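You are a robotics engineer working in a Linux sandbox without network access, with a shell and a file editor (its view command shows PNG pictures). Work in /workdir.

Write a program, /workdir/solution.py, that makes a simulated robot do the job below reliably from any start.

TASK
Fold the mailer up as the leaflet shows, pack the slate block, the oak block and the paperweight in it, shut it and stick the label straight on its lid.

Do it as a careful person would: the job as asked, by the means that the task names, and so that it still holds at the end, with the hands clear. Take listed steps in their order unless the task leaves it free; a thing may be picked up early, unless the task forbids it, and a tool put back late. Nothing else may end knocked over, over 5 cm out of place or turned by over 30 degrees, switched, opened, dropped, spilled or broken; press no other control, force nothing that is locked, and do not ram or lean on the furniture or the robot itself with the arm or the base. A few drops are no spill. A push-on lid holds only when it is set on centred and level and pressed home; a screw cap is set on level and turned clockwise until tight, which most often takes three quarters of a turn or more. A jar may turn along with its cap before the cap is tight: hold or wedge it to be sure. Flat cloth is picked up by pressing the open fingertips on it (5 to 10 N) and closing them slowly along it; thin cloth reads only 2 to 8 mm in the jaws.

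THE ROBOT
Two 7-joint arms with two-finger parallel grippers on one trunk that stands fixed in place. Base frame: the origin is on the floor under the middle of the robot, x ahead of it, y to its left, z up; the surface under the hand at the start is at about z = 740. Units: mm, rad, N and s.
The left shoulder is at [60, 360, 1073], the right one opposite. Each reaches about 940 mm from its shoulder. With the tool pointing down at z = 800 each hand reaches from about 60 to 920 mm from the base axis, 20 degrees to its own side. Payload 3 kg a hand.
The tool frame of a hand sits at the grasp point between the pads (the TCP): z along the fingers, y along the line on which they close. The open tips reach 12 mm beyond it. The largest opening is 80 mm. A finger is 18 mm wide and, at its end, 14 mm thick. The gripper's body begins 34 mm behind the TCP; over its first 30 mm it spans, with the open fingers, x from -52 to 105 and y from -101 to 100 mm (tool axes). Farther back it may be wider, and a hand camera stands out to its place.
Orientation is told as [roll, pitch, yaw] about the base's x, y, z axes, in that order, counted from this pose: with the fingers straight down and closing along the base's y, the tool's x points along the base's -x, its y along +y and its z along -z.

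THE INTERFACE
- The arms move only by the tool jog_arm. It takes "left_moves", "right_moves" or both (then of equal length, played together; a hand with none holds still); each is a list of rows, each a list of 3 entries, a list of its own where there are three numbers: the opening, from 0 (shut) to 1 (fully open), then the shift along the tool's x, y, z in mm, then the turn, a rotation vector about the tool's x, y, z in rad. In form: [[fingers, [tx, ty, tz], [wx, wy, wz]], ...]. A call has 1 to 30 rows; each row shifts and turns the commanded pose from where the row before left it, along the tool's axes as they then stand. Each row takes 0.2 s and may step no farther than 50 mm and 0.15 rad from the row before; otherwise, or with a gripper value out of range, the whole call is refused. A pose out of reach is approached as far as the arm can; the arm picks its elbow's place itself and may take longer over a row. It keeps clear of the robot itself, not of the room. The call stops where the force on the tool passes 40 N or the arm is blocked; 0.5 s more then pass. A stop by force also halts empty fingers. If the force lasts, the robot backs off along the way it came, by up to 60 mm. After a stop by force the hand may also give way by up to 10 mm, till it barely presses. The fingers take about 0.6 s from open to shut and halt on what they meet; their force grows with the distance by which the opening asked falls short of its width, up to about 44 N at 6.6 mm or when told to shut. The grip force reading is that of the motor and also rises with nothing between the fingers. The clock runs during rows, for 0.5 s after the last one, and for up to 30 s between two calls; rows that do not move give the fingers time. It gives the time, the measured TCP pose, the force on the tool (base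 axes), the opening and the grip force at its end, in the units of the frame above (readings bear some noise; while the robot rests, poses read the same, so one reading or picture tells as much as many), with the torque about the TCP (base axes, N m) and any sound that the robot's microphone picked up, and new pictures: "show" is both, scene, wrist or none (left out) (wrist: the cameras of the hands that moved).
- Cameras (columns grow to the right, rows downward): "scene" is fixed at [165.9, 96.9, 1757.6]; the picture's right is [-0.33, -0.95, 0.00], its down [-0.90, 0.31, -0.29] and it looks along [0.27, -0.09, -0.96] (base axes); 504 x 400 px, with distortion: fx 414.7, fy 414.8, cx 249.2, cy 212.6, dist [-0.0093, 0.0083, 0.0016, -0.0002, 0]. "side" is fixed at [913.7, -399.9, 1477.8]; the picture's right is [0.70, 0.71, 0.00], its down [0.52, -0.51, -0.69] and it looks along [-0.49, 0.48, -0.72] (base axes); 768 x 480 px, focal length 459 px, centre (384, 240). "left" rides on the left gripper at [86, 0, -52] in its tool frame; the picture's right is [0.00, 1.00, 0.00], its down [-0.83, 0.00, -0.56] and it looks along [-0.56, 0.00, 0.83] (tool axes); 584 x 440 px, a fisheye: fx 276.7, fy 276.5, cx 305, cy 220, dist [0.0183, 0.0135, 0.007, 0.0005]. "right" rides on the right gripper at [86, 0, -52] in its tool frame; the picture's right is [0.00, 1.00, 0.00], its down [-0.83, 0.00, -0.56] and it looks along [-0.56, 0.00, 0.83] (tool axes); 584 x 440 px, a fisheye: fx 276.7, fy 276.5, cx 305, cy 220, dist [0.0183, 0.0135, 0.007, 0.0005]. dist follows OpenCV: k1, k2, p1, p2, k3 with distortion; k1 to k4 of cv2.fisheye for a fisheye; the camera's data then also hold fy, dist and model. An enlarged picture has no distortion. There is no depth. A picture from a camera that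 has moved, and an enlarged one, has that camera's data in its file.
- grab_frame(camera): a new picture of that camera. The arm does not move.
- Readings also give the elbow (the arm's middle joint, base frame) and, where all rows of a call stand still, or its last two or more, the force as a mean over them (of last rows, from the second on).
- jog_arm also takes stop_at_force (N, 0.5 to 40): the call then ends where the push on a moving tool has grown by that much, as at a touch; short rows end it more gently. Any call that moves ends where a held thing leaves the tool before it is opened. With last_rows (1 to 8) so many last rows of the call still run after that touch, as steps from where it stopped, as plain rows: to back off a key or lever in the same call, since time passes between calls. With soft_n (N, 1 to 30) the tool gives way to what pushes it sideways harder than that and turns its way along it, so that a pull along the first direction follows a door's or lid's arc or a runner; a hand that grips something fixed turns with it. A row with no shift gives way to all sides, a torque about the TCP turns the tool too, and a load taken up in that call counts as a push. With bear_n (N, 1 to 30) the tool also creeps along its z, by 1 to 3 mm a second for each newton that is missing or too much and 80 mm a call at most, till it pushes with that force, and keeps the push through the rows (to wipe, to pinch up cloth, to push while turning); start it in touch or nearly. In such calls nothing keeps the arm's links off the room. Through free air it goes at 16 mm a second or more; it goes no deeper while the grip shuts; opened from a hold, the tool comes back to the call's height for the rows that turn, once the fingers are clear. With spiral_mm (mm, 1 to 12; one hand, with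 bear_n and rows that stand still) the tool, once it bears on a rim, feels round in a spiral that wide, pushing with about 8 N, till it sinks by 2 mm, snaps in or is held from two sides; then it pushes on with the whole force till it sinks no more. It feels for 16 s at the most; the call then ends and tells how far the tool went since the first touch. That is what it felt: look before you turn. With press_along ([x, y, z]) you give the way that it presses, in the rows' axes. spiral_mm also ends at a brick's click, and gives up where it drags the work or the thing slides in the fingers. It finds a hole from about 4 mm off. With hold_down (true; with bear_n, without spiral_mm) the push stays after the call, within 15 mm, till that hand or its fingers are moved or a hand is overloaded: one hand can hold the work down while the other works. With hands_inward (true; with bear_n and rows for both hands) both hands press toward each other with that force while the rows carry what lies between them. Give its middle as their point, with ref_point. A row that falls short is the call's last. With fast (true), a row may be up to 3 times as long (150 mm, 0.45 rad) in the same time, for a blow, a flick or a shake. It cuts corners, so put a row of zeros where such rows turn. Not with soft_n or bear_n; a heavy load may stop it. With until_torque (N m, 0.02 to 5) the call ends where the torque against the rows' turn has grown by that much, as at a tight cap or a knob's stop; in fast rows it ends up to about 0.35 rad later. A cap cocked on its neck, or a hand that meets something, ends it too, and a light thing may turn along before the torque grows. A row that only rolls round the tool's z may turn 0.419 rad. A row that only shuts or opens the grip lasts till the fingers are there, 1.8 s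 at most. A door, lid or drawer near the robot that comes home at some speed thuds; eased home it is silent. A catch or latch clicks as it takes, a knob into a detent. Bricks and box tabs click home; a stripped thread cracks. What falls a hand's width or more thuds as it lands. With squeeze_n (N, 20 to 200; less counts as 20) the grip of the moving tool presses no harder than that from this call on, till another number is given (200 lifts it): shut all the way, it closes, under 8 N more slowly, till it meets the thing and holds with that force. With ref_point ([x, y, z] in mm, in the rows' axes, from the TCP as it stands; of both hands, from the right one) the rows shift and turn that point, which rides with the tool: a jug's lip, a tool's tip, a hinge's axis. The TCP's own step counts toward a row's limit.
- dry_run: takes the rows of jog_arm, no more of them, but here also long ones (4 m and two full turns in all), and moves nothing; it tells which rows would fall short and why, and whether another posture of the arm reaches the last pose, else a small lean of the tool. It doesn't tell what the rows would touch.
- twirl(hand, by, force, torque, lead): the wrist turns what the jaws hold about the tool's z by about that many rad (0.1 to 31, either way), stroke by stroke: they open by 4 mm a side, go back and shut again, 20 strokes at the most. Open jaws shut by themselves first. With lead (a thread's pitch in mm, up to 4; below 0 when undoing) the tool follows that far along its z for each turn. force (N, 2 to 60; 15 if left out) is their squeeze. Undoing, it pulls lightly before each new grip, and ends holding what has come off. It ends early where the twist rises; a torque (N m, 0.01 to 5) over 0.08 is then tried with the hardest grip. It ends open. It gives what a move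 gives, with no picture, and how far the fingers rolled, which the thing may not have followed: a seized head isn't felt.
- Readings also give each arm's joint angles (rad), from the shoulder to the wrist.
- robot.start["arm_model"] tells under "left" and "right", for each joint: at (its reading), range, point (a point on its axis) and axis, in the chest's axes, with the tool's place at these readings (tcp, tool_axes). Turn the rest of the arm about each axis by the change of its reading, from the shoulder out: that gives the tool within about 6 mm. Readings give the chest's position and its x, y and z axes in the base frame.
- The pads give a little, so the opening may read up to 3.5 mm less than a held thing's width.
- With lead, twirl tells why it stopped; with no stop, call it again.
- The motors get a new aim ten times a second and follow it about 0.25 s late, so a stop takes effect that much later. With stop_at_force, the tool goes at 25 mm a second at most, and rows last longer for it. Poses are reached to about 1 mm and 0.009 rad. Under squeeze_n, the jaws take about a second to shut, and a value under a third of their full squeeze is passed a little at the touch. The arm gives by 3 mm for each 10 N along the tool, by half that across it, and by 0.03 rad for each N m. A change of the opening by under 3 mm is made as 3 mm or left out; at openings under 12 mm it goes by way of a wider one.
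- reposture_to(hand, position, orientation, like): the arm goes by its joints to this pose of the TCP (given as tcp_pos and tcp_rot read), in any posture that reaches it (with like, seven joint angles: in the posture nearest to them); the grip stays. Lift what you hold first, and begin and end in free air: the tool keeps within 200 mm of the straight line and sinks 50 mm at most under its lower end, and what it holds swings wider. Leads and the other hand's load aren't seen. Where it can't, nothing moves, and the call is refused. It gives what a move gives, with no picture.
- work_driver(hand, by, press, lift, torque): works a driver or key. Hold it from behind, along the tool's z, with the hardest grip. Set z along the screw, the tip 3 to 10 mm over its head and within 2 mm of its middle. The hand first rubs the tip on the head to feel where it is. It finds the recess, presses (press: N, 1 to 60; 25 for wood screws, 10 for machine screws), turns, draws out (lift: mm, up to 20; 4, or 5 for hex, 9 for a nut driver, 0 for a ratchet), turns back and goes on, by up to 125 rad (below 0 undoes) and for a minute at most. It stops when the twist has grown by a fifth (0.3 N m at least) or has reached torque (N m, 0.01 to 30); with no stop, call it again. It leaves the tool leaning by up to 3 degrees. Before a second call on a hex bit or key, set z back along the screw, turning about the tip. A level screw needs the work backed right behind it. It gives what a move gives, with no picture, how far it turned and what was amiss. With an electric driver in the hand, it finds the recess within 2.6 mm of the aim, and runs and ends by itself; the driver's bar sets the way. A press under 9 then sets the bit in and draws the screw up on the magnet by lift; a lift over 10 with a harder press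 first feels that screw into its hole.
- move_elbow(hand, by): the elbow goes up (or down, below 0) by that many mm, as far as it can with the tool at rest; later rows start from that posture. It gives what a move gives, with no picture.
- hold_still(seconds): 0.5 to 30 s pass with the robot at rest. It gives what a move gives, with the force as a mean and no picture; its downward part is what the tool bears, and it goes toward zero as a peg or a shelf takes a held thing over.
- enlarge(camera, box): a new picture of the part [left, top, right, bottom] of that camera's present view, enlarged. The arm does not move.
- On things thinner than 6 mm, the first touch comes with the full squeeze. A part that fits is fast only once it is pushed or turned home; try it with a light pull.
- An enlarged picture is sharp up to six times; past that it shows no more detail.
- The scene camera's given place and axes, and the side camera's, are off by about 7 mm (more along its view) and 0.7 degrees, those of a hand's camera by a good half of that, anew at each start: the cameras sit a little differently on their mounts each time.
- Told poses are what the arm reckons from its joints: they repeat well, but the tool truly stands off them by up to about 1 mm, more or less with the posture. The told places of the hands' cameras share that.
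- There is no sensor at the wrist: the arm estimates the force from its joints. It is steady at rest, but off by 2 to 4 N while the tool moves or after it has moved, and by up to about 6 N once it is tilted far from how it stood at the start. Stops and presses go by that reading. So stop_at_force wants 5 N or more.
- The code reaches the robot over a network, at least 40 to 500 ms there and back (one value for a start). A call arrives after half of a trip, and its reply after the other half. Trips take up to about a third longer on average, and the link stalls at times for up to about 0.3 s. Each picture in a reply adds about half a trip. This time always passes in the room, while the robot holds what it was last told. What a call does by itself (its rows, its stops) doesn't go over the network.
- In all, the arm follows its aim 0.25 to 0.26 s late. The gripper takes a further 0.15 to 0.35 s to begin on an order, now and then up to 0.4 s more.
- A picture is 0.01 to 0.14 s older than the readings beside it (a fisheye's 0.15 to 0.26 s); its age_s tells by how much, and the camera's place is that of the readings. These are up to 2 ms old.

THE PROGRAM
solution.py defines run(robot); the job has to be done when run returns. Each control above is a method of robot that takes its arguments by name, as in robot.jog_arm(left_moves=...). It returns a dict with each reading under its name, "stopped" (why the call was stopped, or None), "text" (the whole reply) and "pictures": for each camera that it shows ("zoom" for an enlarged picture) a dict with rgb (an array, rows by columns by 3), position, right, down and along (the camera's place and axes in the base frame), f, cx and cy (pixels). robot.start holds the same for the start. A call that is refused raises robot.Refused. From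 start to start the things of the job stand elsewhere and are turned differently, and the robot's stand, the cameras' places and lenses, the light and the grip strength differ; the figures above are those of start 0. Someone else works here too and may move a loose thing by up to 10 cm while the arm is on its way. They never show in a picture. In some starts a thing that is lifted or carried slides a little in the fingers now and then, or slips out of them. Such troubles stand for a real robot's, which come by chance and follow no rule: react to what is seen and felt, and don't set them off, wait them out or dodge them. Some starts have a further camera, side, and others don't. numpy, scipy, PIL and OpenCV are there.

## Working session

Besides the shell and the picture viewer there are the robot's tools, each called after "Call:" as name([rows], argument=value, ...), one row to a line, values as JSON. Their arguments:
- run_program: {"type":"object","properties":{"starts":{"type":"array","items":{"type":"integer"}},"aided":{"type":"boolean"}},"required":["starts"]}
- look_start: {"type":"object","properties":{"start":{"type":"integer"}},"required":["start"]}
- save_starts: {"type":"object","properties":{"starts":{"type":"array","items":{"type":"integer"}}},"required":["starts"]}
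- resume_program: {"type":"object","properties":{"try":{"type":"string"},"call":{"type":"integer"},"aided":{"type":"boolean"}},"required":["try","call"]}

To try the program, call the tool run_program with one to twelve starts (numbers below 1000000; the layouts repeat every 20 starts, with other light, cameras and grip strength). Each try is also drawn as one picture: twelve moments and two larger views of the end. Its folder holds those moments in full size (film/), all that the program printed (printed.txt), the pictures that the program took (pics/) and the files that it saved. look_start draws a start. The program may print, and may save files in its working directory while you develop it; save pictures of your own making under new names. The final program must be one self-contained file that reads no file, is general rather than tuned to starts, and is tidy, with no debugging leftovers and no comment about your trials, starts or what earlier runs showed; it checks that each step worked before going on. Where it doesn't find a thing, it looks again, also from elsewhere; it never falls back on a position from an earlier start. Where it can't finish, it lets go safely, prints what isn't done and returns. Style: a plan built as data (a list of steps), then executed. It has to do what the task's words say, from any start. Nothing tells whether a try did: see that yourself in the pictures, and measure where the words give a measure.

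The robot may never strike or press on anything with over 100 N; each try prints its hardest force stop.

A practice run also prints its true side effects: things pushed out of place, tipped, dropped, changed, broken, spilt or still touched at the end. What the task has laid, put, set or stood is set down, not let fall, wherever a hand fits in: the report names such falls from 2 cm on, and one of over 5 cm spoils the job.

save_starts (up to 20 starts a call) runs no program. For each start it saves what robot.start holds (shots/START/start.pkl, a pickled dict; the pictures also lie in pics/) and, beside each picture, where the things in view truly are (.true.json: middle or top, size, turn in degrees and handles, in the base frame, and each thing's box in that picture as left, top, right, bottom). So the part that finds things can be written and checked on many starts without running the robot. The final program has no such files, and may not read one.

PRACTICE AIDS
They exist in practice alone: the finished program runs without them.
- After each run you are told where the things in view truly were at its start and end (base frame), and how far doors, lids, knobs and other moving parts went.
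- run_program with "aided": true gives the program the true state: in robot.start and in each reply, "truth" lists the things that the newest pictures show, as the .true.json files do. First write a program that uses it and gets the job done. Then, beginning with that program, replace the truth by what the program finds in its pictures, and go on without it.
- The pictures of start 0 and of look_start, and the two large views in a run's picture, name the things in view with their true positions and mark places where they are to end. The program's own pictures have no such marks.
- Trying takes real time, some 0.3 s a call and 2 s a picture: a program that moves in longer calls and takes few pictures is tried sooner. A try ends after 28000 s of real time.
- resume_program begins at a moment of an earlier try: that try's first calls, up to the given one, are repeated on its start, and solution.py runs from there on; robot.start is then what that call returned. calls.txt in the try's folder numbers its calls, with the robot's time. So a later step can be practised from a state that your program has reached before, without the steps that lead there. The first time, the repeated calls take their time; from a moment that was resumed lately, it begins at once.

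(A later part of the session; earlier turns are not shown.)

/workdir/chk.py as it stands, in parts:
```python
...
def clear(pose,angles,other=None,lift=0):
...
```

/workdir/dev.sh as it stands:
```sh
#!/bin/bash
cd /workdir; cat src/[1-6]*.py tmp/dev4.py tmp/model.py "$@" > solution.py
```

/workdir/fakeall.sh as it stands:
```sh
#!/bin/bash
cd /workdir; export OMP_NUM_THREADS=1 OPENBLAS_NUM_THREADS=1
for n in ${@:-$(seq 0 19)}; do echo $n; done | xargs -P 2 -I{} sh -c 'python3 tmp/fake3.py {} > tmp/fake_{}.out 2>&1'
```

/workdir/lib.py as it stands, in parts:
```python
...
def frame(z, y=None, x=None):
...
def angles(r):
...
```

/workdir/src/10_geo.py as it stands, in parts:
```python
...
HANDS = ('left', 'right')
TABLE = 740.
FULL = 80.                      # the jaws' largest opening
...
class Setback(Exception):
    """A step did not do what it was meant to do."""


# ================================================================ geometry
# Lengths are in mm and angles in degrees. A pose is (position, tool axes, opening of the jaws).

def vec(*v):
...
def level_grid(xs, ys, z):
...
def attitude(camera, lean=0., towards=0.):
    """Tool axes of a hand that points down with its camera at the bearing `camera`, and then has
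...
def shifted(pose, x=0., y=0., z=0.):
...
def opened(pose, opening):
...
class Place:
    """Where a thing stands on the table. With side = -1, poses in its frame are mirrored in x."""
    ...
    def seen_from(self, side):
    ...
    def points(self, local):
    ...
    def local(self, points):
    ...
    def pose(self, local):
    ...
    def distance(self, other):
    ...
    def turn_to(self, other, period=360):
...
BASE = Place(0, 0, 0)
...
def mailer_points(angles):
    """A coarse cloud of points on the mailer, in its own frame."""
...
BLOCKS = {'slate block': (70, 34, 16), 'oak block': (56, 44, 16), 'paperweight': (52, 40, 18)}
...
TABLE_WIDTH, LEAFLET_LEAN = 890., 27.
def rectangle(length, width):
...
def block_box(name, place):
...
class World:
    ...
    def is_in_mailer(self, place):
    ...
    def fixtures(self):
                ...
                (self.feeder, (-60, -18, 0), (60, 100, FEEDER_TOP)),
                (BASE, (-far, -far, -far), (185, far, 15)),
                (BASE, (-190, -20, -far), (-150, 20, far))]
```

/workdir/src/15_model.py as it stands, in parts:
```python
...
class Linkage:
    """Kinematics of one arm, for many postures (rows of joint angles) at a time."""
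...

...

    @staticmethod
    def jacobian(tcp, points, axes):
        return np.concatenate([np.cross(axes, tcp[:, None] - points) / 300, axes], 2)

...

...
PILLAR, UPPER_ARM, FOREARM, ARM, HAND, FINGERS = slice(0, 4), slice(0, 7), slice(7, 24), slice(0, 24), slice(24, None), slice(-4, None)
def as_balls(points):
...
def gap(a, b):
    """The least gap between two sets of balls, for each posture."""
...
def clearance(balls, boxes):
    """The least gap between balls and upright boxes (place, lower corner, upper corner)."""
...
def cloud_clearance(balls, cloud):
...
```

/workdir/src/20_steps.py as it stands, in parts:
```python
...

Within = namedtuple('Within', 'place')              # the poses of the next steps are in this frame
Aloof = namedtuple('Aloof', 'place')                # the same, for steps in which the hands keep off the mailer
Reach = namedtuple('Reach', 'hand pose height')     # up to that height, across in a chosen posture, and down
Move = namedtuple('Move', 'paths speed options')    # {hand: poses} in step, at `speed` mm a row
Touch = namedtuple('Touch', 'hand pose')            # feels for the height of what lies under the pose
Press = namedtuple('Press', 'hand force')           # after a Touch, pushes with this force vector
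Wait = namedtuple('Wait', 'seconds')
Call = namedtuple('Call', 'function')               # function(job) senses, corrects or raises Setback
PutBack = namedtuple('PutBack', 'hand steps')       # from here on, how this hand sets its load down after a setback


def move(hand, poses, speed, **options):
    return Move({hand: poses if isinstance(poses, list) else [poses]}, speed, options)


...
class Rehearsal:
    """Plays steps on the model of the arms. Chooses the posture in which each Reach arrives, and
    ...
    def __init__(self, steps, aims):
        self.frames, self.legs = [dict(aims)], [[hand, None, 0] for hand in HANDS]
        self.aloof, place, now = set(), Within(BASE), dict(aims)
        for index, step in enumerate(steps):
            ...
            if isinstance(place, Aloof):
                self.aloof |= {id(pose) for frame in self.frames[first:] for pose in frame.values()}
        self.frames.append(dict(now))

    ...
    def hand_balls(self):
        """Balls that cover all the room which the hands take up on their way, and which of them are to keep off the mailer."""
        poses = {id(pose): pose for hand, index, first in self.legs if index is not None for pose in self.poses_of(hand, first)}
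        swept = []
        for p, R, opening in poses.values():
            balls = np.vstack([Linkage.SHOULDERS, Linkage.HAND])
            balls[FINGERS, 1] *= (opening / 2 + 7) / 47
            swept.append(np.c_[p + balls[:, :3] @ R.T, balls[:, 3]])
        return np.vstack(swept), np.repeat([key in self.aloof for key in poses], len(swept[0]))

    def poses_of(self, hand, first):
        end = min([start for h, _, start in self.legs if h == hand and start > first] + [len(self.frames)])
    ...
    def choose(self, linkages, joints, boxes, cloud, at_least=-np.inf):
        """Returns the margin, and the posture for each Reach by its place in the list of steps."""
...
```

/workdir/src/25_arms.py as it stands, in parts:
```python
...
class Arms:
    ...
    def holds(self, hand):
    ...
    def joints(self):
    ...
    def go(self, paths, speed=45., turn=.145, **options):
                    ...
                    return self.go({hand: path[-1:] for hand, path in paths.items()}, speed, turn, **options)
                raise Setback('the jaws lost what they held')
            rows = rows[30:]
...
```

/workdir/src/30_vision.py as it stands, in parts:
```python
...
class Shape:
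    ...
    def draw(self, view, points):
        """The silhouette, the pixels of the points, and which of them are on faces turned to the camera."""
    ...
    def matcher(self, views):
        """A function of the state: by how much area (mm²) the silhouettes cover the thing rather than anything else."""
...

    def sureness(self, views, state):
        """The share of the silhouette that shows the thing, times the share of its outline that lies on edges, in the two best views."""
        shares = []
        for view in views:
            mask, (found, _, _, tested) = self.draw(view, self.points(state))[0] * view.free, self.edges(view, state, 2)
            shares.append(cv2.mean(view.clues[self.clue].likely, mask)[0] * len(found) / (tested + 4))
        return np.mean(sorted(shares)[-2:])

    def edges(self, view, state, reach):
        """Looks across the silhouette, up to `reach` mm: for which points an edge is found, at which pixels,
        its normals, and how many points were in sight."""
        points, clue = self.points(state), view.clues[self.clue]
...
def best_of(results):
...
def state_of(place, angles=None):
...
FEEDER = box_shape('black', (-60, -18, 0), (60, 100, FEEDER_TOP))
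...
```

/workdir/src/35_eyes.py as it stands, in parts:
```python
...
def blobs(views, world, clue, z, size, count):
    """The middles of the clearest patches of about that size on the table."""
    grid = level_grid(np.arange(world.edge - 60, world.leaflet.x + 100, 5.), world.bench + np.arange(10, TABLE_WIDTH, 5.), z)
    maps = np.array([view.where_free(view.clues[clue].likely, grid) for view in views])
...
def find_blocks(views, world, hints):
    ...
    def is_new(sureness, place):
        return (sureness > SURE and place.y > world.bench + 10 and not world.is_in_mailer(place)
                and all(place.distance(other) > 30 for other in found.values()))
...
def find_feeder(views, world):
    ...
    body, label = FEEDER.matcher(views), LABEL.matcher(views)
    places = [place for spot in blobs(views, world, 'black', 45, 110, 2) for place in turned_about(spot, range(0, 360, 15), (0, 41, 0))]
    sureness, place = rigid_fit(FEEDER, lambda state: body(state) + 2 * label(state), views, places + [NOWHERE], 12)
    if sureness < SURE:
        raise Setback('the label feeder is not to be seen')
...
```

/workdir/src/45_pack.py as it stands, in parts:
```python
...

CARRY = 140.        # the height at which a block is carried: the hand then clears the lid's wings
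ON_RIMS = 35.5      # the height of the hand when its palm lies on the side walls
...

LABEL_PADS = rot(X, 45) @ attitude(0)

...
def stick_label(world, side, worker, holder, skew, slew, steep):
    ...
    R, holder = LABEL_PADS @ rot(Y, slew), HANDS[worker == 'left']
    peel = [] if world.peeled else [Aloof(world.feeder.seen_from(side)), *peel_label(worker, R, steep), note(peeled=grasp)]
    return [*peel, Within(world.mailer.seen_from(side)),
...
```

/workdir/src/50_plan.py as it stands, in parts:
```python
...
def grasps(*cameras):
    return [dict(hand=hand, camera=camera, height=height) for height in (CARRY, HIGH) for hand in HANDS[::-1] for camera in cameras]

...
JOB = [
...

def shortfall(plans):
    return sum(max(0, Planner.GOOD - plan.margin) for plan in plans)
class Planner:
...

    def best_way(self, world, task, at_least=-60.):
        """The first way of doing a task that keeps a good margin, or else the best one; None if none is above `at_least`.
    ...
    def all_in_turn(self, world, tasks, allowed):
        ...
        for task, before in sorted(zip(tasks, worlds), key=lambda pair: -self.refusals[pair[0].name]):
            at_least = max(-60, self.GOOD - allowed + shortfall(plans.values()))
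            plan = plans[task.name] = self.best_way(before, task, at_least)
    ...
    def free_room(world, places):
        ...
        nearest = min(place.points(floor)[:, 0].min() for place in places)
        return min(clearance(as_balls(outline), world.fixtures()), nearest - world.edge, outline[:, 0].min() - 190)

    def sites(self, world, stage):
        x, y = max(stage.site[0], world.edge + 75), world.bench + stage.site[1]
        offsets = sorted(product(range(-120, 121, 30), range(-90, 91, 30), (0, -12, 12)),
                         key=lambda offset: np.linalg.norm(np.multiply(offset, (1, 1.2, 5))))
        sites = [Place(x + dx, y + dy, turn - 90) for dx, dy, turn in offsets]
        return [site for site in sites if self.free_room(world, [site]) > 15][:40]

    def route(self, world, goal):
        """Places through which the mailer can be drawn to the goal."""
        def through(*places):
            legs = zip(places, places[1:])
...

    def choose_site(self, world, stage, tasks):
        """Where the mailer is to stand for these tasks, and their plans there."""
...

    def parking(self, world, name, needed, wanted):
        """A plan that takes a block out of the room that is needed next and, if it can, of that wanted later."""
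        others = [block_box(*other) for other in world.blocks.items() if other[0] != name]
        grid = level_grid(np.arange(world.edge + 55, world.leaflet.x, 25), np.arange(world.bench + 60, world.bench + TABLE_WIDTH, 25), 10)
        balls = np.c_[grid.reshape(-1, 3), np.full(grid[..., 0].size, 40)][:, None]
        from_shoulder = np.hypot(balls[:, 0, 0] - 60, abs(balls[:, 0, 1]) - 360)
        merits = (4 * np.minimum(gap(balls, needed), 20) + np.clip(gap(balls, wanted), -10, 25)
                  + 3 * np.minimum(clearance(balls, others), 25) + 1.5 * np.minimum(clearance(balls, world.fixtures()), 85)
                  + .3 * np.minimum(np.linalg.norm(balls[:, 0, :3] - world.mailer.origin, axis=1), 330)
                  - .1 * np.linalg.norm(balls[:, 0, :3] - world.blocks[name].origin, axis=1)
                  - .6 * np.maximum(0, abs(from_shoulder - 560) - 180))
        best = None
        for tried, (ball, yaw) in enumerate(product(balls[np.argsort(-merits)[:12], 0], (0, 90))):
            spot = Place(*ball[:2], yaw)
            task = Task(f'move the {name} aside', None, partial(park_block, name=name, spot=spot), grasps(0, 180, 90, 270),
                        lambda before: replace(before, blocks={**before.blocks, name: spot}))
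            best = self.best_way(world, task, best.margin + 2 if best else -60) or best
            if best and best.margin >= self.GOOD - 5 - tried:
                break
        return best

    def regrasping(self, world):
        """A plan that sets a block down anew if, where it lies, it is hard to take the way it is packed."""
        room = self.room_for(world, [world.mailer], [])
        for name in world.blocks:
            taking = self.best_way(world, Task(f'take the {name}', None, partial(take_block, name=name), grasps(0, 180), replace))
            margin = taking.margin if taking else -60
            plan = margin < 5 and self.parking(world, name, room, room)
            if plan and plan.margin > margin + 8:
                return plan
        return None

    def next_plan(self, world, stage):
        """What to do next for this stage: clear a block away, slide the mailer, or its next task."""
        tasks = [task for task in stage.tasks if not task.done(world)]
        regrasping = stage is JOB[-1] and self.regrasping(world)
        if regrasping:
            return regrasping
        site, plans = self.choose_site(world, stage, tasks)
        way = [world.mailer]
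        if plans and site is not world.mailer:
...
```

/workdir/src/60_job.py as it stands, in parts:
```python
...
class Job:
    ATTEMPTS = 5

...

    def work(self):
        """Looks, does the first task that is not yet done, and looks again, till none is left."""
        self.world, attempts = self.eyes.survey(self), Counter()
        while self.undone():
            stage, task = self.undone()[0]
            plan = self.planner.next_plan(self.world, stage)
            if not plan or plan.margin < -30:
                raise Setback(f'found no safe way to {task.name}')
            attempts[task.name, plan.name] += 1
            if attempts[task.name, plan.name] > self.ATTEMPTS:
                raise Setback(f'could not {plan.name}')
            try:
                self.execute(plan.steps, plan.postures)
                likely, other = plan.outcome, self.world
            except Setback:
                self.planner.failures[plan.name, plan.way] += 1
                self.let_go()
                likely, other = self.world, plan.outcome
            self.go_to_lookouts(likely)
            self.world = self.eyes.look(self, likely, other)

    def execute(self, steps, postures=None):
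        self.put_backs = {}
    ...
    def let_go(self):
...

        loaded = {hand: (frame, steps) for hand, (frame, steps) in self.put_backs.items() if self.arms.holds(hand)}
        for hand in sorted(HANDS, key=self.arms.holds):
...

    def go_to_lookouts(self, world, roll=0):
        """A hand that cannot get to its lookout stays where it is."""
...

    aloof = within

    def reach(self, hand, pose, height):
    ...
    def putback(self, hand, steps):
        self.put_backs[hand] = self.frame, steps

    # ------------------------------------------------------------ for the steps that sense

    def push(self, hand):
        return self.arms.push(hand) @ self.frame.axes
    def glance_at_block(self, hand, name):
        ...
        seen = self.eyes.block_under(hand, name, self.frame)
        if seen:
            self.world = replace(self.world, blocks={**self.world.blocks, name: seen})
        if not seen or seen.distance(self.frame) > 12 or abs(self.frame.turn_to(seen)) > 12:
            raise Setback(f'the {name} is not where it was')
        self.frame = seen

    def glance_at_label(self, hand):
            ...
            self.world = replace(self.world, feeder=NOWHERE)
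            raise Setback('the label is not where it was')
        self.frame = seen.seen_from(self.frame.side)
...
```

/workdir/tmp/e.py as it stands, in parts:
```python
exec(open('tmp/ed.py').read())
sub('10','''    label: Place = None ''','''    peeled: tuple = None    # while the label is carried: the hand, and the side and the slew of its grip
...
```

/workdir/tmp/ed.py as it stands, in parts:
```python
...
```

```bash
cd /workdir && cat > tmp/p1.py <<'EOF'
exec(open('tmp/ed.py').read())
sub('10','''    """A step did not do what it was meant to do."""
''','''    """A step did not do what it was meant to do."""


class Mishap(Setback):
    """A setback that says nothing against the way that was tried: a thing slipped or was moved."""
''')
sub('25',"raise Setback('the jaws lost what they held')","raise Mishap('the jaws lost what they held')")
# ---- steps
between('20',"Within = namedtuple","def move(",'''Within = namedtuple('Within', 'place')              # the poses of the next steps are in this frame
Aloof = namedtuple('Aloof', 'place load')           # the same, while the hands and their load (balls) keep off the mailer
Reach = namedtuple('Reach', 'hand pose height')     # up to that height, across in a chosen posture, and down
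Move = namedtuple('Move', 'paths speed options')    # {hand: poses} in step, at `speed` mm a row
Touch = namedtuple('Touch', 'hand pose')            # feels for the height of what lies under the pose
Press = namedtuple('Press', 'hand force')           # after a Touch, pushes with this force vector
Wait = namedtuple('Wait', 'seconds')
Call = namedtuple('Call', 'function')               # function(job) senses, corrects or raises Setback
PutBack = namedtuple('PutBack', 'hand steps')       # from here on, how this hand sets its load down after a setback
Expect = namedtuple('Expect', 'world')              # the work is over, and this is what it should have led to


''')
sub('20',"self.aloof, place, now = set(), Within(BASE), dict(aims)","self.loads, place, now = {}, Within(BASE), dict(aims)")
sub('20',"self.aloof |= {id(pose) for frame in self.frames[first:] for pose in frame.values()}","self.loads.update({id(pose): place.load for frame in self.frames[first:] for pose in frame.values()})")
between('20',"        swept = []\n","    def poses_of",'''        swept = []
        for key, (p, R, opening) in poses.items():
            balls = np.vstack([*self.loads.get(key, ()), Linkage.SHOULDERS, Linkage.HAND])
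            balls[FINGERS, 1] *= (opening / 2 + 7) / 47
            swept.append(np.c_[p + balls[:, :3] @ R.T, balls[:, 3]])
        return np.vstack(swept), np.repeat([key in self.loads for key in poses], list(map(len, swept)))

''')
# ---- packing
between('45',"CARRY = 140.","LABEL_PADS =",'''CARRY = 60., 140., HIGH     # heights for carrying a block, the lowest that is clear being the best
OVER_WALLS, ON_RIMS = 104., 35.5    # heights of the hand when a block in it clears the walls, and when its palm lies on them

# The hand is too wide to let a block go nearer than 28 mm to a side wall, so the second one pushes the first aside.
# name: (how far the fingertips reach down its sides, where along the floor it goes down and then where it is left)
PACKING = {'slate block': (11, [-39]), 'oak block': (6, [18, -12]), 'paperweight': (12, [36])}


def gripped_size(name, camera):
    """The block's extent along the jaws' pads and between them."""
    return BLOCKS[name][:2] if camera % 180 == 0 else BLOCKS[name][1::-1]


def block_grasp(world, name, camera, depth):
    """The jaws astride the block, opened as far as its neighbours allow."""
    place, R = world.blocks[name], attitude(camera)
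    others = [block_box(*other) for other in world.blocks.items() if other[0] != name]
    for opening in np.minimum(gripped_size(name, camera)[1] + vec(24, 18, 12, 8), FULL):
        fingers = place.points([R @ (x, y * (opening / 2 + 14), -8) for x in (-9, 0, 9) for y in (-1, 1)])
        if clearance(as_balls(fingers), others) > 4:
            break
    return vec(0, 0, BLOCKS[name][2] + 12 - depth), R, opening


def carrying(place, name, camera):
    return Aloof(place, [(x, y, 6, 14) for x, y in rectangle(*np.subtract(gripped_size(name, camera), 24))])


def at_height(pose, z, opening=None):
    return vec(*pose[0][:2], z), pose[1], pose[2] if opening is None else opening


def set_block_down(hand, grasp, height):
    held = opened(grasp, 0)
    return [move(hand, [at_height(held, height), shifted(held, z=25)], 25), move(hand, shifted(held, z=9), 8), Touch(hand, held),
            move(hand, shifted(held, z=.5), 2), move(hand, shifted(grasp, z=.5), 2), move(hand, shifted(grasp, z=40), 15)]


def take_block(world, name, hand, camera, height, depth=13):
    place, grasp, width = world.blocks[name], block_grasp(world, name, camera, depth), gripped_size(name, camera)[1]
    return [carrying(place, name, camera), Reach(hand, at_height(grasp, 140), HIGH), Call(lambda job: job.glance_at_block(hand, name)),
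            move(hand, at_height(grasp, 45), 30), move(hand, grasp, 4), *grip(hand, grasp, width - 4, width + 2),
            PutBack(hand, [Within(place), *set_block_down(hand, grasp, height)]), move(hand, at_height(grasp, height, 0), 20)]


def park_block(world, name, hand, camera, height, spot):
    return [*take_block(world, name, hand, camera, height), carrying(spot, name, camera),
            *set_block_down(hand, block_grasp(world, name, camera, 13), height)]


def pack_block(world, name, hand, camera, height):
    """Brings a block in from the front and lowers it as far as the hand goes in."""
    def over(x, z, opening=0, y=-6):
        return vec(x, y, z), attitude(-90), opening

    def is_on_rims(job):
        if not -3 < job.offset[hand][2] < 5:
            raise Setback(f'the {name} did not go in')

    (depth, stops), place, parted = PACKING[name], world.blocks[name], BLOCKS[name][1] + 5
    (x, y, _), high = world.mailer.local(place.origin), max(height, OVER_WALLS)
    nearing = [over(x, height, y=min(y, -60)), over(np.clip(x, -200, 200), high, y=np.clip(y, -140, -60))]
    entering = [over(stops[0], high, y=-60), over(stops[0], OVER_WALLS)]
    putting_back = [move(hand, (nearing + entering)[::-1], 20), Within(place), *set_block_down(hand, block_grasp(world, name, camera, depth), height)]
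    return [*take_block(world, name, hand, camera, height, depth), carrying(world.mailer, name, camera), move(hand, nearing, 25),
            Within(world.mailer), PutBack(hand, putting_back), move(hand, entering, 25),
            move(hand, over(stops[0], ON_RIMS + 8), 5, stop_at_force=8), Touch(hand, over(stops[0], ON_RIMS)), Call(is_on_rims),
            move(hand, [over(x, ON_RIMS + 1.5) for x in stops], 4), move(hand, over(stops[-1], ON_RIMS + 1.5, parted), 4),
            move(hand, over(stops[-1], 110, parted), 15)]


''')
sub('45',"[Aloof(world.feeder.seen_from(side)), *peel","[Aloof(world.feeder.seen_from(side), ()), *peel")
# ---- planner
sub('50',"for height in (CARRY, HIGH) for hand","for height in CARRY for hand")
between('50',"def shortfall(plans):","    def best_way(",'''MARGINS, COSTS = (-60, 4, 20), (336, 16, 0)     # what it counts against a site that a task there has so small a margin (mm)


def shortfall(plans):
    return sum(np.interp(plan.margin, MARGINS, COSTS) for plan in plans)


class Planner:
    GOOD = 20.      # a margin, in mm, that leaves nothing to be wished

    def __init__(self, arms, linkages):
        self.arms, self.linkages = arms, linkages
        self.accepted = {}          # for each run of tasks, by its last, the shortfall at the best site that was found
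        self.chosen = {}            # for each task, its site and how many tasks are to be done there
        self.known = {}             # for each task, the best way last found and its margin
        self.refusals = Counter()   # for each task, how often it has ruled out a site
        self.regrasped = Counter()  # for each block, how often it was set down anew for a better grasp
        self.failures = []          # task, way and where the mailer stood

    def distrust(self, plan, world):
        self.failures.append((plan.name, plan.way, world.mailer))
        self.chosen.clear()

    def rehearse(self, world, task, way, at_least):
        outcome = task.result(world)
        steps = task.build(world, **way)
        used = {step.hand for step in steps if isinstance(step, Reach)}
        steps += [Expect(outcome), Within(BASE), *[Reach(hand, lookout(hand, outcome.mailer), HIGH) for hand in HANDS if hand in used]]
        failed = sum((name, tried) == (task.name, str(way)) and site.distance(world.mailer) < 40 for name, tried, site in self.failures)
        rehearsal, fixtures, doubt = Rehearsal(steps, self.arms.aim), world.fixtures(), 10 * failed + way.get('height', 0) / 40
        (reach, aloof), cloud = rehearsal.hand_balls(), cKDTree(world.mailer.points(mailer_points(world.angles)))
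        margin, postures = min(clearance(reach, fixtures) + 8, self.GOOD + 5), None
        if aloof.any():
            margin = min(margin, cloud_clearance(reach[aloof], cloud) + 6)
        if margin - doubt > at_least:
            arm_margin, postures = rehearsal.choose(self.linkages, self.arms.joints(), fixtures, cloud, at_least + doubt)
            margin = min(margin, arm_margin)
        return Plan(task.name, str(way), margin - doubt, steps, postures, reach, outcome)

''')
sub('50',"at_least = max(-60, self.GOOD - allowed + shortfall(plans.values()))","at_least = np.interp(allowed - shortfall(plans.values()), COSTS[::-1], MARGINS[::-1])")
sub('50',"return min(clearance(as_balls(outline), world.fixtures()), nearest - world.edge, outline[:, 0].min() - 190)","return min(clearance(as_balls(outline), world.fixtures()), nearest - world.edge)")
between('50',"    def sites(self","    def route(",'''    def sites(self, world, stage):
        """Places with room for the mailer: close together near the stage's site, and sparser further off."""
        x, y = max(stage.site[0], world.edge + 75), world.bench + stage.site[1]
        offsets = sorted(product(range(-120, 151, 30), range(-180, 91, 30), range(-24, 25, 12)),
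                         key=lambda offset: np.linalg.norm(np.multiply(offset, (1, 1.2, 5))))
        sites = [Place(x + dx, y + dy, turn - 90) for dx, dy, turn in offsets]
        sites = [site for site in sites if self.free_room(world, [site]) > 15]
        return (sites[:30] + sites[30::3])[:100]

''')
between('50',"    def choose_site(self","    @staticmethod\n    def room_for",'''    def best_site(self, world, stage, tasks):
        """Where these tasks can best be done in turn, and their least margin there."""
        site, plans = world.mailer, self.all_in_turn(world, tasks, COSTS[0])
        least = shortfall(plans) + max(0, -self.free_room(world, [site])) if plans else COSTS[0]
        if least > self.accepted.get(tasks[-1].name, 0) + 10:
            least -= 8
            for tried, other in enumerate(self.sites(world, stage)):
                if least <= .4 * tried:
                    break
                there = self.all_in_turn(replace(world, mailer=other), tasks, least)
                if there:
                    site, plans, least = other, there, shortfall(there)
            self.accepted[tasks[-1].name] = least
        return site, min(plan.margin for plan in plans) if plans else MARGINS[0]

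    def choose_site(self, world, stage, tasks):
        """Where the mailer is to stand for the first of these tasks and, if one place serves them all, for the others; and their plans there."""
        def is_movable(state):
            return stage.site and state.angles['lid'] < 15

        name = tasks[0].name
        if is_movable(world) and name not in self.chosen:
            site, margin = self.best_site(world, stage, tasks)
            if margin < MARGINS[1] and len(tasks) > 1 and is_movable(tasks[0].result(world)):
                tasks = tasks[:1]
                site = self.best_site(world, stage, tasks)[0]
            self.chosen[name] = site, len(tasks)
        site, count = self.chosen[name] if is_movable(world) else (world.mailer, 1)
        if site.distance(world.mailer) < 8 and abs(site.turn_to(world.mailer)) < 4:
            site = world.mailer
        there = replace(world, mailer=site)
        return site, self.all_in_turn(there, tasks[:count], COSTS[0]) or self.all_in_turn(there, tasks[:1], COSTS[0])

''')
between('50',"    def parking(self",None,'''    def parking(self, world, name, needed, wanted):
        """A plan that takes a block out of the room that is needed next and, if it can, of that wanted later."""
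        def stretch(points, shoulder):
            return np.maximum(0, abs(np.linalg.norm(points[..., :2] - shoulder, axis=-1) - 560) - 180)

        others, here = [block_box(*other) for other in world.blocks.items() if other[0] != name], world.blocks[name].origin
        spots = level_grid(np.arange(world.edge + 55, world.leaflet.x, 25), world.bench + np.arange(60, TABLE_WIDTH, 25), 10).reshape(-1, 3)
        balls = np.c_[spots, np.full(len(spots), 40)][:, None]
        spots, balls = (values[(gap(balls, needed) > 15) & (clearance(balls, others) > 0)] for values in (spots, balls))
        merits = (np.clip(gap(balls, wanted), -10, 25) + 3 * np.minimum(clearance(balls, others), 25)
                  + 1.5 * np.minimum(clearance(balls, world.fixtures()), 85) - .1 * np.linalg.norm(spots - here, axis=1)
                  + .3 * np.minimum(np.linalg.norm(spots - world.mailer.origin, axis=1), 330)
                  - .6 * np.minimum(*[stretch(spots, shoulder) + stretch(here, shoulder) for shoulder in ((60, -360), (60, 360))]))
        best = None
        for tried in range(min(16, len(spots))):
            point = spots[merits.argmax()]
            merits -= np.interp(np.linalg.norm(spots - point, axis=1), [0, 10, 100], [999, 30, 0])
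            for spot in turned_about(point, (0, 90)):
                task = Task(f'move the {name} aside', None, partial(park_block, name=name, spot=spot), grasps(0, 180, 90, 270),
                            lambda before: replace(before, blocks={**before.blocks, name: spot}))
                best = self.best_way(world, task, best.margin + 2 if best else -20) or best
                if best and best.margin >= self.GOOD - 5 - tried:
                    return best
        return best

    def regrasping(self, world):
        """A plan that sets a block down anew if, where it lies, it is hard to take the way it is packed."""
        room = self.room_for(world, [world.mailer], [])
        for name in world.blocks:
            taking = self.best_way(world, Task(f'take the {name}', None, partial(take_block, name=name), grasps(0, 180), replace))
            margin = taking.margin if taking else MARGINS[0]
            plan = margin < 3 and self.regrasped[name] < 3 and self.parking(world, name, room, room)
            if plan and plan.margin > margin + 8:
                self.regrasped[name] += 1
                return plan
        return None

    def next_plan(self, world, stage):
        """What to do next for this stage: clear a block away, slide the mailer, or its next task."""
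        tasks = [task for task in stage.tasks if not task.done(world)]
        regrasping = stage is JOB[-1] and self.regrasping(world)
        if regrasping:
            return regrasping
        site, plans = self.choose_site(world, stage, tasks)
        way = [world.mailer]
        if plans and site is not world.mailer:
            way += self.route(world, site)
            ways = [dict(side=side, holder=holder) for side, holder in ((1, 'left'), (-1, 'right'), (1, 'right'), (-1, 'left'))]
            plans.insert(0, self.best_way(world, Task('slide the mailer', None, partial(slide, way=way[1:]), ways,
                                                      lambda before: replace(before, mailer=site))))
        if not plans or not plans[0]:
            return None
        needed = self.room_for(world, way if len(way) > 1 else [], plans if len(way) > 1 or not stage.site else plans[:1])
        for name, place in world.blocks.items():
            if len(needed) and clearance(needed, [block_box(name, place)]) < (8 if len(way) == 1 else 14):
                parking = self.parking(world, name, needed, np.vstack([needed, self.room_for(world, way[-1:], plans)]))
                if parking:
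                    return parking
        return plans[0]


''')
# ---- job
between('60',"    def work(self):","    def execute(",'''    def work(self):
        """Looks, does the first task that is not yet done, and looks again, till none is left."""
        self.world, attempts, fewest = self.eyes.survey(self), Counter(), np.inf
        while self.undone():
            before, (stage, task), fewest = self.world, self.undone()[0], min(fewest, len(self.undone()))
            plan = self.planner.next_plan(before, stage)
            if not plan or plan.margin < -30:
                raise Setback(f'found no safe way to {task.name}')
            attempts[fewest, task.name, plan.name] += 1
            if attempts[fewest, task.name, plan.name] > self.ATTEMPTS:
                raise Setback(f'could not {plan.name}')
            try:
                self.execute(plan.steps, plan.postures)
            except Setback as setback:
                if self.world is not plan.outcome and not isinstance(setback, Mishap):
                    self.planner.distrust(plan, before)
                self.let_go()
            self.go_to_lookouts(self.world)
            self.world = self.eyes.look(self, self.world, before if self.world is plan.outcome else plan.outcome)

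''')
sub('60',"ATTEMPTS = 5","ATTEMPTS = 7")
between('60',"        loaded = {hand:","    def go_to_lookouts",'''        put_backs = self.put_backs
        for hand in sorted(HANDS, key=self.arms.holds):
            for attempt in range(4):
                with suppress(Setback):
                    if hand in put_backs and self.arms.holds(hand) and attempt < 2:
                        (self.frame, steps), self.offset[hand] = put_backs[hand], np.zeros(3)
                        self.execute(steps)
                    if self.arms.aim[hand][0][2] < TABLE + HIGH - 1:
                        withdraw(hand)
                    break

''')
sub('60','''        self.put_backs[hand] = self.frame, steps
''','''        self.put_backs[hand] = self.frame, steps

    def expect(self, world):
        self.world = world
''')
sub('60',"    aloof = within\n","    def aloof(self, place, _load):\n        self.frame = place\n")
between('60',"        if seen:\n","        self.frame = seen\n",'''        self.world = replace(self.world, blocks={**self.world.blocks, name: seen or NOWHERE})
        if not seen or seen.distance(self.frame) > 12 or abs(self.frame.turn_to(seen)) > 12:
            raise Mishap(f'the {name} is not where it was')
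''')
sub('60',"raise Setback('the label is not where it was')","raise Mishap('the label is not where it was')")
# ---- vision
between('30',"    def sureness(self","    def edges(",'''    def sureness(self, views, state):
        """The share of the silhouette that shows the thing, times the share of its outline that lies on edges, in the two
        best of the views in which neither the robot nor the mailer hides it."""
        shares = []
        for view in views:
            mask, (found, _, _, tested) = self.draw(view, self.points(state))[0] * view.free, self.edges(view, state, 2)
            if tested > 4 and (self.clue == 'green' or cv2.mean(view.clues['green'].likely, mask)[0] < .3):
                shares.append(cv2.mean(view.clues[self.clue].likely, mask)[0] * len(found) / (tested + 4))
        return np.mean(sorted(shares)[-2:] or 0)

''')
sub('35',"np.arange(world.edge - 60, world.leaflet.x + 100, 5.)","np.arange(world.edge + (-60 if clue == 'green' else 10), world.leaflet.x + 100, 5.)")
sub('35',"return (sureness > SURE and place.y > world.bench + 10 and not world.is_in_mailer(place)","return (sureness > SURE and place.x > world.edge + 8 and place.y > world.bench + 10 and not world.is_in_mailer(place)")
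between('35',"    places = [place for spot in blobs(views, world, 'black'","    if sureness < SURE:",'''    fits = [rigid_fit(FEEDER, lambda state: body(state) + 2 * label(state), views, turned_about(spot, range(0, 360, 15), (0, 41, 0)), 12)
            for spot in blobs(views, world, 'black', 45, 110, 4)]
    sureness, place = best_of([(0, None), *fits])
''')
EOF
python3 tmp/p1.py && ./fakeall.sh 11 16 && cat tmp/fake_11.out tmp/fake_16.out | cut -c1-60,60-200 | sed 's/\[F=[^]]*\]//'
```

```text
--- layout 11
0 t=17 (350,243,-115) [] > loosen the front wall  1,l,r,0 m=1 (12r 1s)
0 t=71 (350,243,-115)  > raise the front wall  1,l,r,0,1 m=2 (16r 2s)
0 t=138 (350,243,-115)  > move the slate block aside ['(330,-145,0)'] r,270,60.0 m=24 (13r 6s)
0 t=165 (350,243,-115)  > move the oak block aside ['(580,-120,0)'] r,0,60.0 m=24 (3r 2s)
0 t=188 (350,243,-115)  > move the paperweight aside ['(705,305,0)'] l,0,60.0 m=14 (28r 2s)
0 t=214 (350,243,-115)  > slide the mailer (460,95,-90) -1,r m=24 (2r 2s)
0 t=253 (460,95,-90)  > raise the back wall  1,l,r m=20 (1r 1s)
0 t=348 (460,95,-90)  > slide the mailer (475,170,-78) -1,r m=25 (32r 10s)
0 t=382 (475,170,-78)  > fold the right ears in  1,l,r m=18 (3r 1s)
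0 t=455 (475,170,-78)  > raise the right side  1,l,r m=14 (4r 1s)
0 t=508 (475,170,-78)  > roll the right side in  1,l,r m=25 (2r 1s)
0 t=569 (475,170,-78)  > slide the mailer (430,100,-90) -1,r m=25 (29r 10s)
0 t=591 (430,100,-90)  > fold the left ears in  -1,r,l m=18 (3r 1s)
0 t=664 (430,100,-90)  > raise the left side  -1,r,l m=24 (4r 1s)
0 t=726 (430,100,-90)  > roll the left side in  -1,r,l m=25 (2r 1s)
0 t=793 (430,100,-90)  > slide the mailer (460,160,-90) -1,r m=25 (748r 70s)
0 t=812 (460,160,-90)  > pack the slate block  l,180,60.0 m=17 (14r 3s)
0 t=851 (460,160,-90)  > pack the oak block  l,180,60.0 m=15 (22r 5s)
0 t=889 (460,160,-90)  > pack the paperweight  l,180,300.0 m=10 (19r 5s)
0 t=929 (460,160,-90)  > crease the tuck  1,r,l m=25 (16r 5s)
0 t=978 (460,160,-90)  > crease the lid  -1,r m=25 (14r 4s)
0 t=1013 (460,160,-90)  > crease the left wing  -1,r,l m=21 (1r 0s)
0 t=1055 (460,160,-90)  > crease the right wing  1,l,r m=24 (1r 0s)
0 t=1103 (460,160,-90)  > put the wings in  1,l,r m=19 (1r 0s)
0 t=1136 (460,160,-90)  > shut the lid  -1,r,l m=25 (1r 0s)
0 t=1213 (460,160,-90)  > lay the label on  1,r,l,0,-22,25 m=21 (1r 0s)
0 t=1288 (460,160,-90)  > press the label down  l,-90 m=25 (1r 0s)
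--- layout 16
0 t=14 (525,28,-2) [] > move the slate block aside ['(405,-245,0)'] r,270,60.0 m=24 (5r 1s)
0 t=42 (525,28,-2) [] > loosen the front wall  1,l,r,0 m=25 (1r 0s)
0 t=98 (525,28,-2)  > raise the front wall  1,l,r,0,1 m=25 (1r 0s)
0 t=172 (525,28,-2)  > move the slate block aside ['(355,-245,0)'] r,180,60.0 m=24 (12r 5s)
0 t=196 (525,28,-2)  > move the oak block aside ['(630,-245,0)'] r,0,60.0 m=24 (3r 1s)
0 t=220 (525,28,-2)  > move the paperweight aside ['(530,-295,0)'] r,90,60.0 m=24 (83r 13s)
0 t=256 (525,28,-2)  > slide the mailer (460,-5,-90) -1,r m=24 (2r 1s)
0 t=281 (460,-5,-90)  > raise the back wall  1,l,r m=20 (1r 1s)
0 t=357 (460,-5,-90)  > move the paperweight aside ['(730,-270,0)'] r,90,60.0 m=24 (124r 13s)
0 t=394 (460,-5,-90)  > slide the mailer (475,70,-78) -1,r m=25 (4r 1s)
0 t=414 (475,70,-78)  > fold the right ears in  1,l,r m=25 (3r 1s)
0 t=486 (475,70,-78)  > raise the right side  1,l,r m=24 (4r 1s)
0 t=536 (475,70,-78)  > roll the right side in  1,l,r m=25 (2r 1s)
0 t=582 (475,70,-78)  > fold the left ears in  -1,r,l m=25 (6r 2s)
0 t=655 (475,70,-78)  > raise the left side  -1,r,l m=25 (4r 1s)
0 t=693 (475,70,-78)  > roll the left side in  -1,r,l m=12 (2r 1s)
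0 t=752 (475,70,-78)  > slide the mailer (580,90,-90) -1,r m=17 (961r 90s)
0 t=774 (580,90,-90)  > pack the slate block  r,180,60.0 m=17 (14r 3s)
0 t=808 (580,90,-90)  > pack the oak block  r,180,60.0 m=15 (22r 5s)
0 t=845 (580,90,-90)  > pack the paperweight  r,180,60.0 m=8 (19r 4s)
0 t=882 (580,90,-90)  > crease the tuck  1,r,l m=25 (16r 4s)
0 t=928 (580,90,-90)  > crease the lid  1,l m=25 (14r 3s)
0 t=960 (580,90,-90)  > crease the left wing  -1,r,l m=25 (1r 0s)
0 t=1002 (580,90,-90)  > crease the right wing  1,l,r m=25 (1r 0s)
0 t=1038 (580,90,-90)  > put the wings in  1,l,r m=25 (1r 0s)
0 t=1069 (580,90,-90)  > shut the lid  -1,r,l m=25 (1r 0s)
0 t=1136 (580,90,-90)  > lay the label on  1,r,l,0,-22,45 m=21 (1r 0s)
0 t=1211 (580,90,-90)  > press the label down  l,-90 m=25 (1r 0s)
```

```bash
cd /workdir && sed -i 's/(185, far, 15))/(165, far, 15))/' src/10_geo.py && grep -A3 'pack the paperweight' tmp/fake_11.log tmp/fake_16.log | cut -c1-200; grep -A3 'roll the left' tmp/fake_16.log | cut -c1-200; grep -A3 'raise the right side' tmp/fake_11.log | cut -c1-200
```

```text
tmp/fake_11.log:0 t=889 (460,160,-90) [F=89 B=89 rI=90 lI=90] > pack the paperweight  l,180,300.0 m=10 (19r 5s)
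tmp/fake_11.log-       left1 {'cloud': 18} q=[0.2, 0.3, -0.1, 1.7, 0.0, 1.1, 0.1]
tmp/fake_11.log-       hands vs boxes [196, 295, 326, 91, 33, 177, 449]
tmp/fake_11.log-0 t=929 (460,160,-90) [F=89 B=89 rI=90 lI=90] > crease the tuck  1,r,l m=25 (16r 5s)
--
tmp/fake_16.log:0 t=845 (580,90,-90) [F=89 B=89 rI=90 lI=90] > pack the paperweight  r,180,60.0 m=8 (19r 4s)
tmp/fake_16.log-       right1 {'cloud': 18} q=[0.3, 0.4, -0.2, 1.6, 0.1, 1.2, 0.1]
tmp/fake_16.log-       hands vs boxes [375, 1, 9, 61, 255, 244, 538]
tmp/fake_16.log-0 t=882 (580,90,-90) [F=89 B=89 rI=90 lI=90] > crease the tuck  1,r,l m=25 (16r 4s)
0 t=693 (475,70,-78) [F=89 B=89 rI=90 lFe=87 lBe=87 lO=38] > roll the left side in  -1,r,l m=12 (2r 1s)
       right1 {'hands': 8} q=[-1.1, 0.7, 1.8, 2.4, -0.4, 0.7, -0.8]
       left5 {'strain': 12, 'hands': 8} q=[-0.5, -0.7, 0.4, 2.8, 0.7, 1.1, -0.3]
       hands vs boxes [82, 190, 205, 301, 220, 137, 473]
0 t=455 (475,170,-78) [F=82 B=78 rFe=87 rBe=87] > raise the right side  1,l,r m=14 (4r 1s)
       left1 {'q4': 19, 'other': 14, 'box6': 15} q=[-0.8, -1.3, 0.9, 2.8, 1.3, 1.5, -2.0]
       right7 {'other': 14} q=[-1.2, 0.5, 1.7, 2.3, 0.3, 0.7, 0.1]
       hands vs boxes [199, 68, 32, 230, 125, 111, 445]
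```

```bash
cd /workdir && cat > tmp/p1.py <<'EOF'
exec(open('tmp/ed.py').read())
sub('50',"MARGINS, COSTS = (-60, 4, 20), (336, 16, 0) ","MARGINS, COSTS = (-60, 4, 16), (332, 12, 0) ")
sub('50',"""            for spot in turned_about(point, (0, 90)):
                task = Task(f'move the {name} aside', None, partial(park_block, name=name, spot=spot), grasps(0, 180, 90, 270),""","""            for camera, spot in product((0, 90), turned_about(point, (0, 90))):
                task = Task(f'move the {name} aside', None, partial(park_block, name=name, spot=spot), grasps(camera, camera + 180),""")
EOF
python3 tmp/p1.py; cat > tmp/v5.py <<'EOF'
"""replays the looks of runs: python3 tmp/v5.py part parts [prefix]"""
exec(open('/workdir/tmp/vb.py').read())
part,parts=map(int,sys.argv[1:3])
for r in [r for r in RUNS4 if r.startswith(tuple(sys.argv[3:]) or '')][part::parts]:
    L=rec.looks(r); out=[]; n=0
    for i,l in enumerate(L):
        if 'likely' not in l or not all(p['file'] for p in l['pics'].values()): continue
        a,b=unplain(l['likely']),unplain(l['other']); n+=1
        try: w=interpret(views_of(L,i),a,b,True)
        except Setback as e: out.append(f'{i}:{e}'); continue
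        if 'mailer' not in l['things']: continue
        M=tplace(l,'mailer')
        if M.distance(w.mailer)>3.5 or abs(M.turn_to(w.mailer))>2: out.append(f'{i}:mailer{pl(w.mailer)}{pl(M)}')
        if a.feeder is NOWHERE and 'label' in l['things'] and (w.feeder.distance(tplace(l,'label'))>6 or abs(w.feeder.turn_to(tplace(l,'label')))>4): out.append(f'{i}:feeder{pl(w.feeder)}{pl(tplace(l,"label"))}')
        for name in BLOCKS:
            if name not in l['things']: continue
            T=tplace(l,name); inside=(abs(M.local(T.origin)[:2])<(90,50)).all()
            if name in w.blocks and (w.blocks[name].distance(T)>7 or abs(w.blocks[name].turn_to(T,180))>8) or name not in w.blocks and not inside: out.append(f'{i}:{name[0]}{pl(w.blocks.get(name))}{pl(T)}')
    print(r,n,' '.join(out),flush=True)
EOF
export OMP_NUM_THREADS=1 OPENBLAS_NUM_THREADS=1; (timeout 570 python3 tmp/v5.py 0 2 088 > tmp/o0.txt 2>&1 &  timeout 570 python3 tmp/v5.py 1 2 088 > tmp/o1.txt 2>&1; wait); cat tmp/o0.txt tmp/o1.txt | cut -c1-600
```

```text
088_start100 25 3:feeder(557,410,-72)(548,406,-72)
088_start106 25 
088_start109 24 
088_start111 22 
088_start115 3 3:feeder(617,357,-58)(612,353,-58) 4:feeder(618,358,-58)(612,353,-58) 5:feeder(625,410,-147)(612,353,-58)
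088_start118 27 
088_start104 27 
088_start107 25 3:feeder(761,388,-102)(755,388,-102)
088_start110 25 3:feeder(650,401,-155)(621,342,-64)
088_start114 27 
088_start116 11 
088_start119 12 
```

```bash
cd /workdir && cat > tmp/b1.py <<'EOF'
exec(open('/workdir/tmp/vb.py').read())
for r in RUNS4[int(sys.argv[1])::2]:
    L=rec.looks(r)
    for i in (3,4,5) if '115' in r else (3,):
        w=unplain(L[i]['likely']); T=tplace(L[3],'label'); views=without(views_of(L,i),(LEAFLET,w.leaflet))
        body,label=FEEDER.matcher(views),LABEL.matcher(views); m=lambda st:body(st)+2*label(st)
        fits=[rigid_fit(FEEDER,m,views,turned_about(spot,range(0,360,15),(0,41,0)),12) for spot in blobs(views,w,'black',45,110,4)]
        print(r,i,' | '.join(f'{s:.2f},{LABEL.sureness(views,state_of(p)):.2f},{m(state_of(p))/1000:.0f} d{p.distance(T):.0f},{p.turn_to(T):.0f}' for s,p in fits))
EOF
export OMP_NUM_THREADS=1 OPENBLAS_NUM_THREADS=1; (python3 tmp/b1.py 0 > tmp/o0.txt 2>&1 &  python3 tmp/b1.py 1 > tmp/o1.txt 2>&1; wait); cat tmp/o0.txt tmp/o1.txt | cut -c1-200
```

```text
085_start1 3 0.75,0.89,111 d1,0 | 0.46,0.04,6 d792,116 | 0.07,0.17,30 d750,110 | 0.38,0.04,2 d778,100
085_start3 3 0.72,0.93,145 d1,-0 | 0.52,0.35,50 d100,116 | 0.72,0.93,145 d1,-1 | 0.12,0.27,-24 d724,68
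088_start100 3 0.69,0.71,89 d10,-0 | 0.26,0.00,2 d791,61 | 0.24,0.10,1 d123,-110 | 0.07,0.09,33 d713,124
088_start106 3 0.69,0.91,118 d0,-0 | 0.67,0.08,53 d91,179 | 0.41,0.13,40 d759,97 | 0.24,0.11,10 d777,34
088_start109 3 0.73,0.90,139 d2,-0 | 0.43,0.00,22 d817,60 | 0.73,0.90,139 d2,-0 | 0.20,0.19,-24 d704,-147
088_start111 3 0.81,0.90,154 d2,0 | 0.40,0.00,22 d779,64 | 0.47,0.31,53 d105,85 | 0.23,0.01,5 d680,84
088_start115 3 0.78,0.83,96 d7,0 | 0.14,0.04,1 d710,138 | 0.78,0.78,93 d9,0 | 0.28,0.28,33 d140,-137
088_start115 4 0.77,0.82,120 d8,0 | 0.32,0.29,42 d135,-126 | 0.10,0.18,7 d673,122 | 0.25,0.10,34 d714,97
088_start115 5 0.77,0.83,164 d7,0 | 0.77,0.23,62 d59,89 | 0.31,0.29,58 d138,-126 | 0.10,0.18,10 d675,122
088_start118 3 0.71,0.87,111 d0,1 | 0.67,0.28,64 d53,82 | 0.38,0.07,8 d681,45 | 0.37,0.08,8 d678,44
085_start2 3 0.67,0.81,91 d8,-0 | 0.43,0.03,14 d672,120 | 0.38,0.02,13 d681,121 | 0.24,0.06,32 d683,55
085_start5 3 0.79,0.92,122 d1,-2 | 0.80,0.20,73 d56,88 | 0.43,0.03,17 d717,82 | 0.11,0.08,10 d724,18
088_start104 3 0.75,0.88,115 d1,0 | 0.69,0.14,66 d57,90 | 0.22,0.01,14 d775,78 | 0.14,0.12,25 d707,17
088_start107 3 0.81,0.91,127 d6,-0 | 0.74,0.89,125 d8,-1 | 0.30,0.02,9 d789,90 | 0.15,0.06,31 d722,65
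088_start110 3 0.70,0.78,93 d10,1 | 0.49,0.25,34 d124,-134 | 0.70,0.02,33 d66,91 | 0.11,0.09,8 d691,130
088_start114 3 0.76,0.88,143 d2,-0 | 0.35,0.02,23 d895,65 | 0.19,0.01,6 d862,13 | 0.76,0.88,143 d2,-0
088_start116 3 0.73,0.89,105 d3,-0 | 0.35,0.06,-3 d786,26 | 0.21,0.08,29 d783,95 | 0.24,0.08,25 d785,101
088_start119 3 0.71,0.82,93 d1,0 | 0.51,0.00,18 d839,102 | 0.18,0.08,32 d734,129 | 0.19,0.07,30 d738,67
```

```bash
cd /workdir && cat > tmp/p1.py <<'EOF'
exec(open('tmp/ed.py').read())
sub('35',"""    sureness, place = best_of([(0, None), *fits])
    if sureness < SURE:
        raise Setback('the label feeder is not to be seen')
    return place
""","""    fits = [(sureness + LABEL.sureness(views, state_of(place)), place) for sureness, place in fits if sureness > SURE]
    if not fits:
        raise Setback('the label feeder is not to be seen')
    return best_of(fits)[1]
""")
EOF
python3 tmp/p1.py
./dev.sh && python3 -c "import solution"
```

```text
(no output)
```

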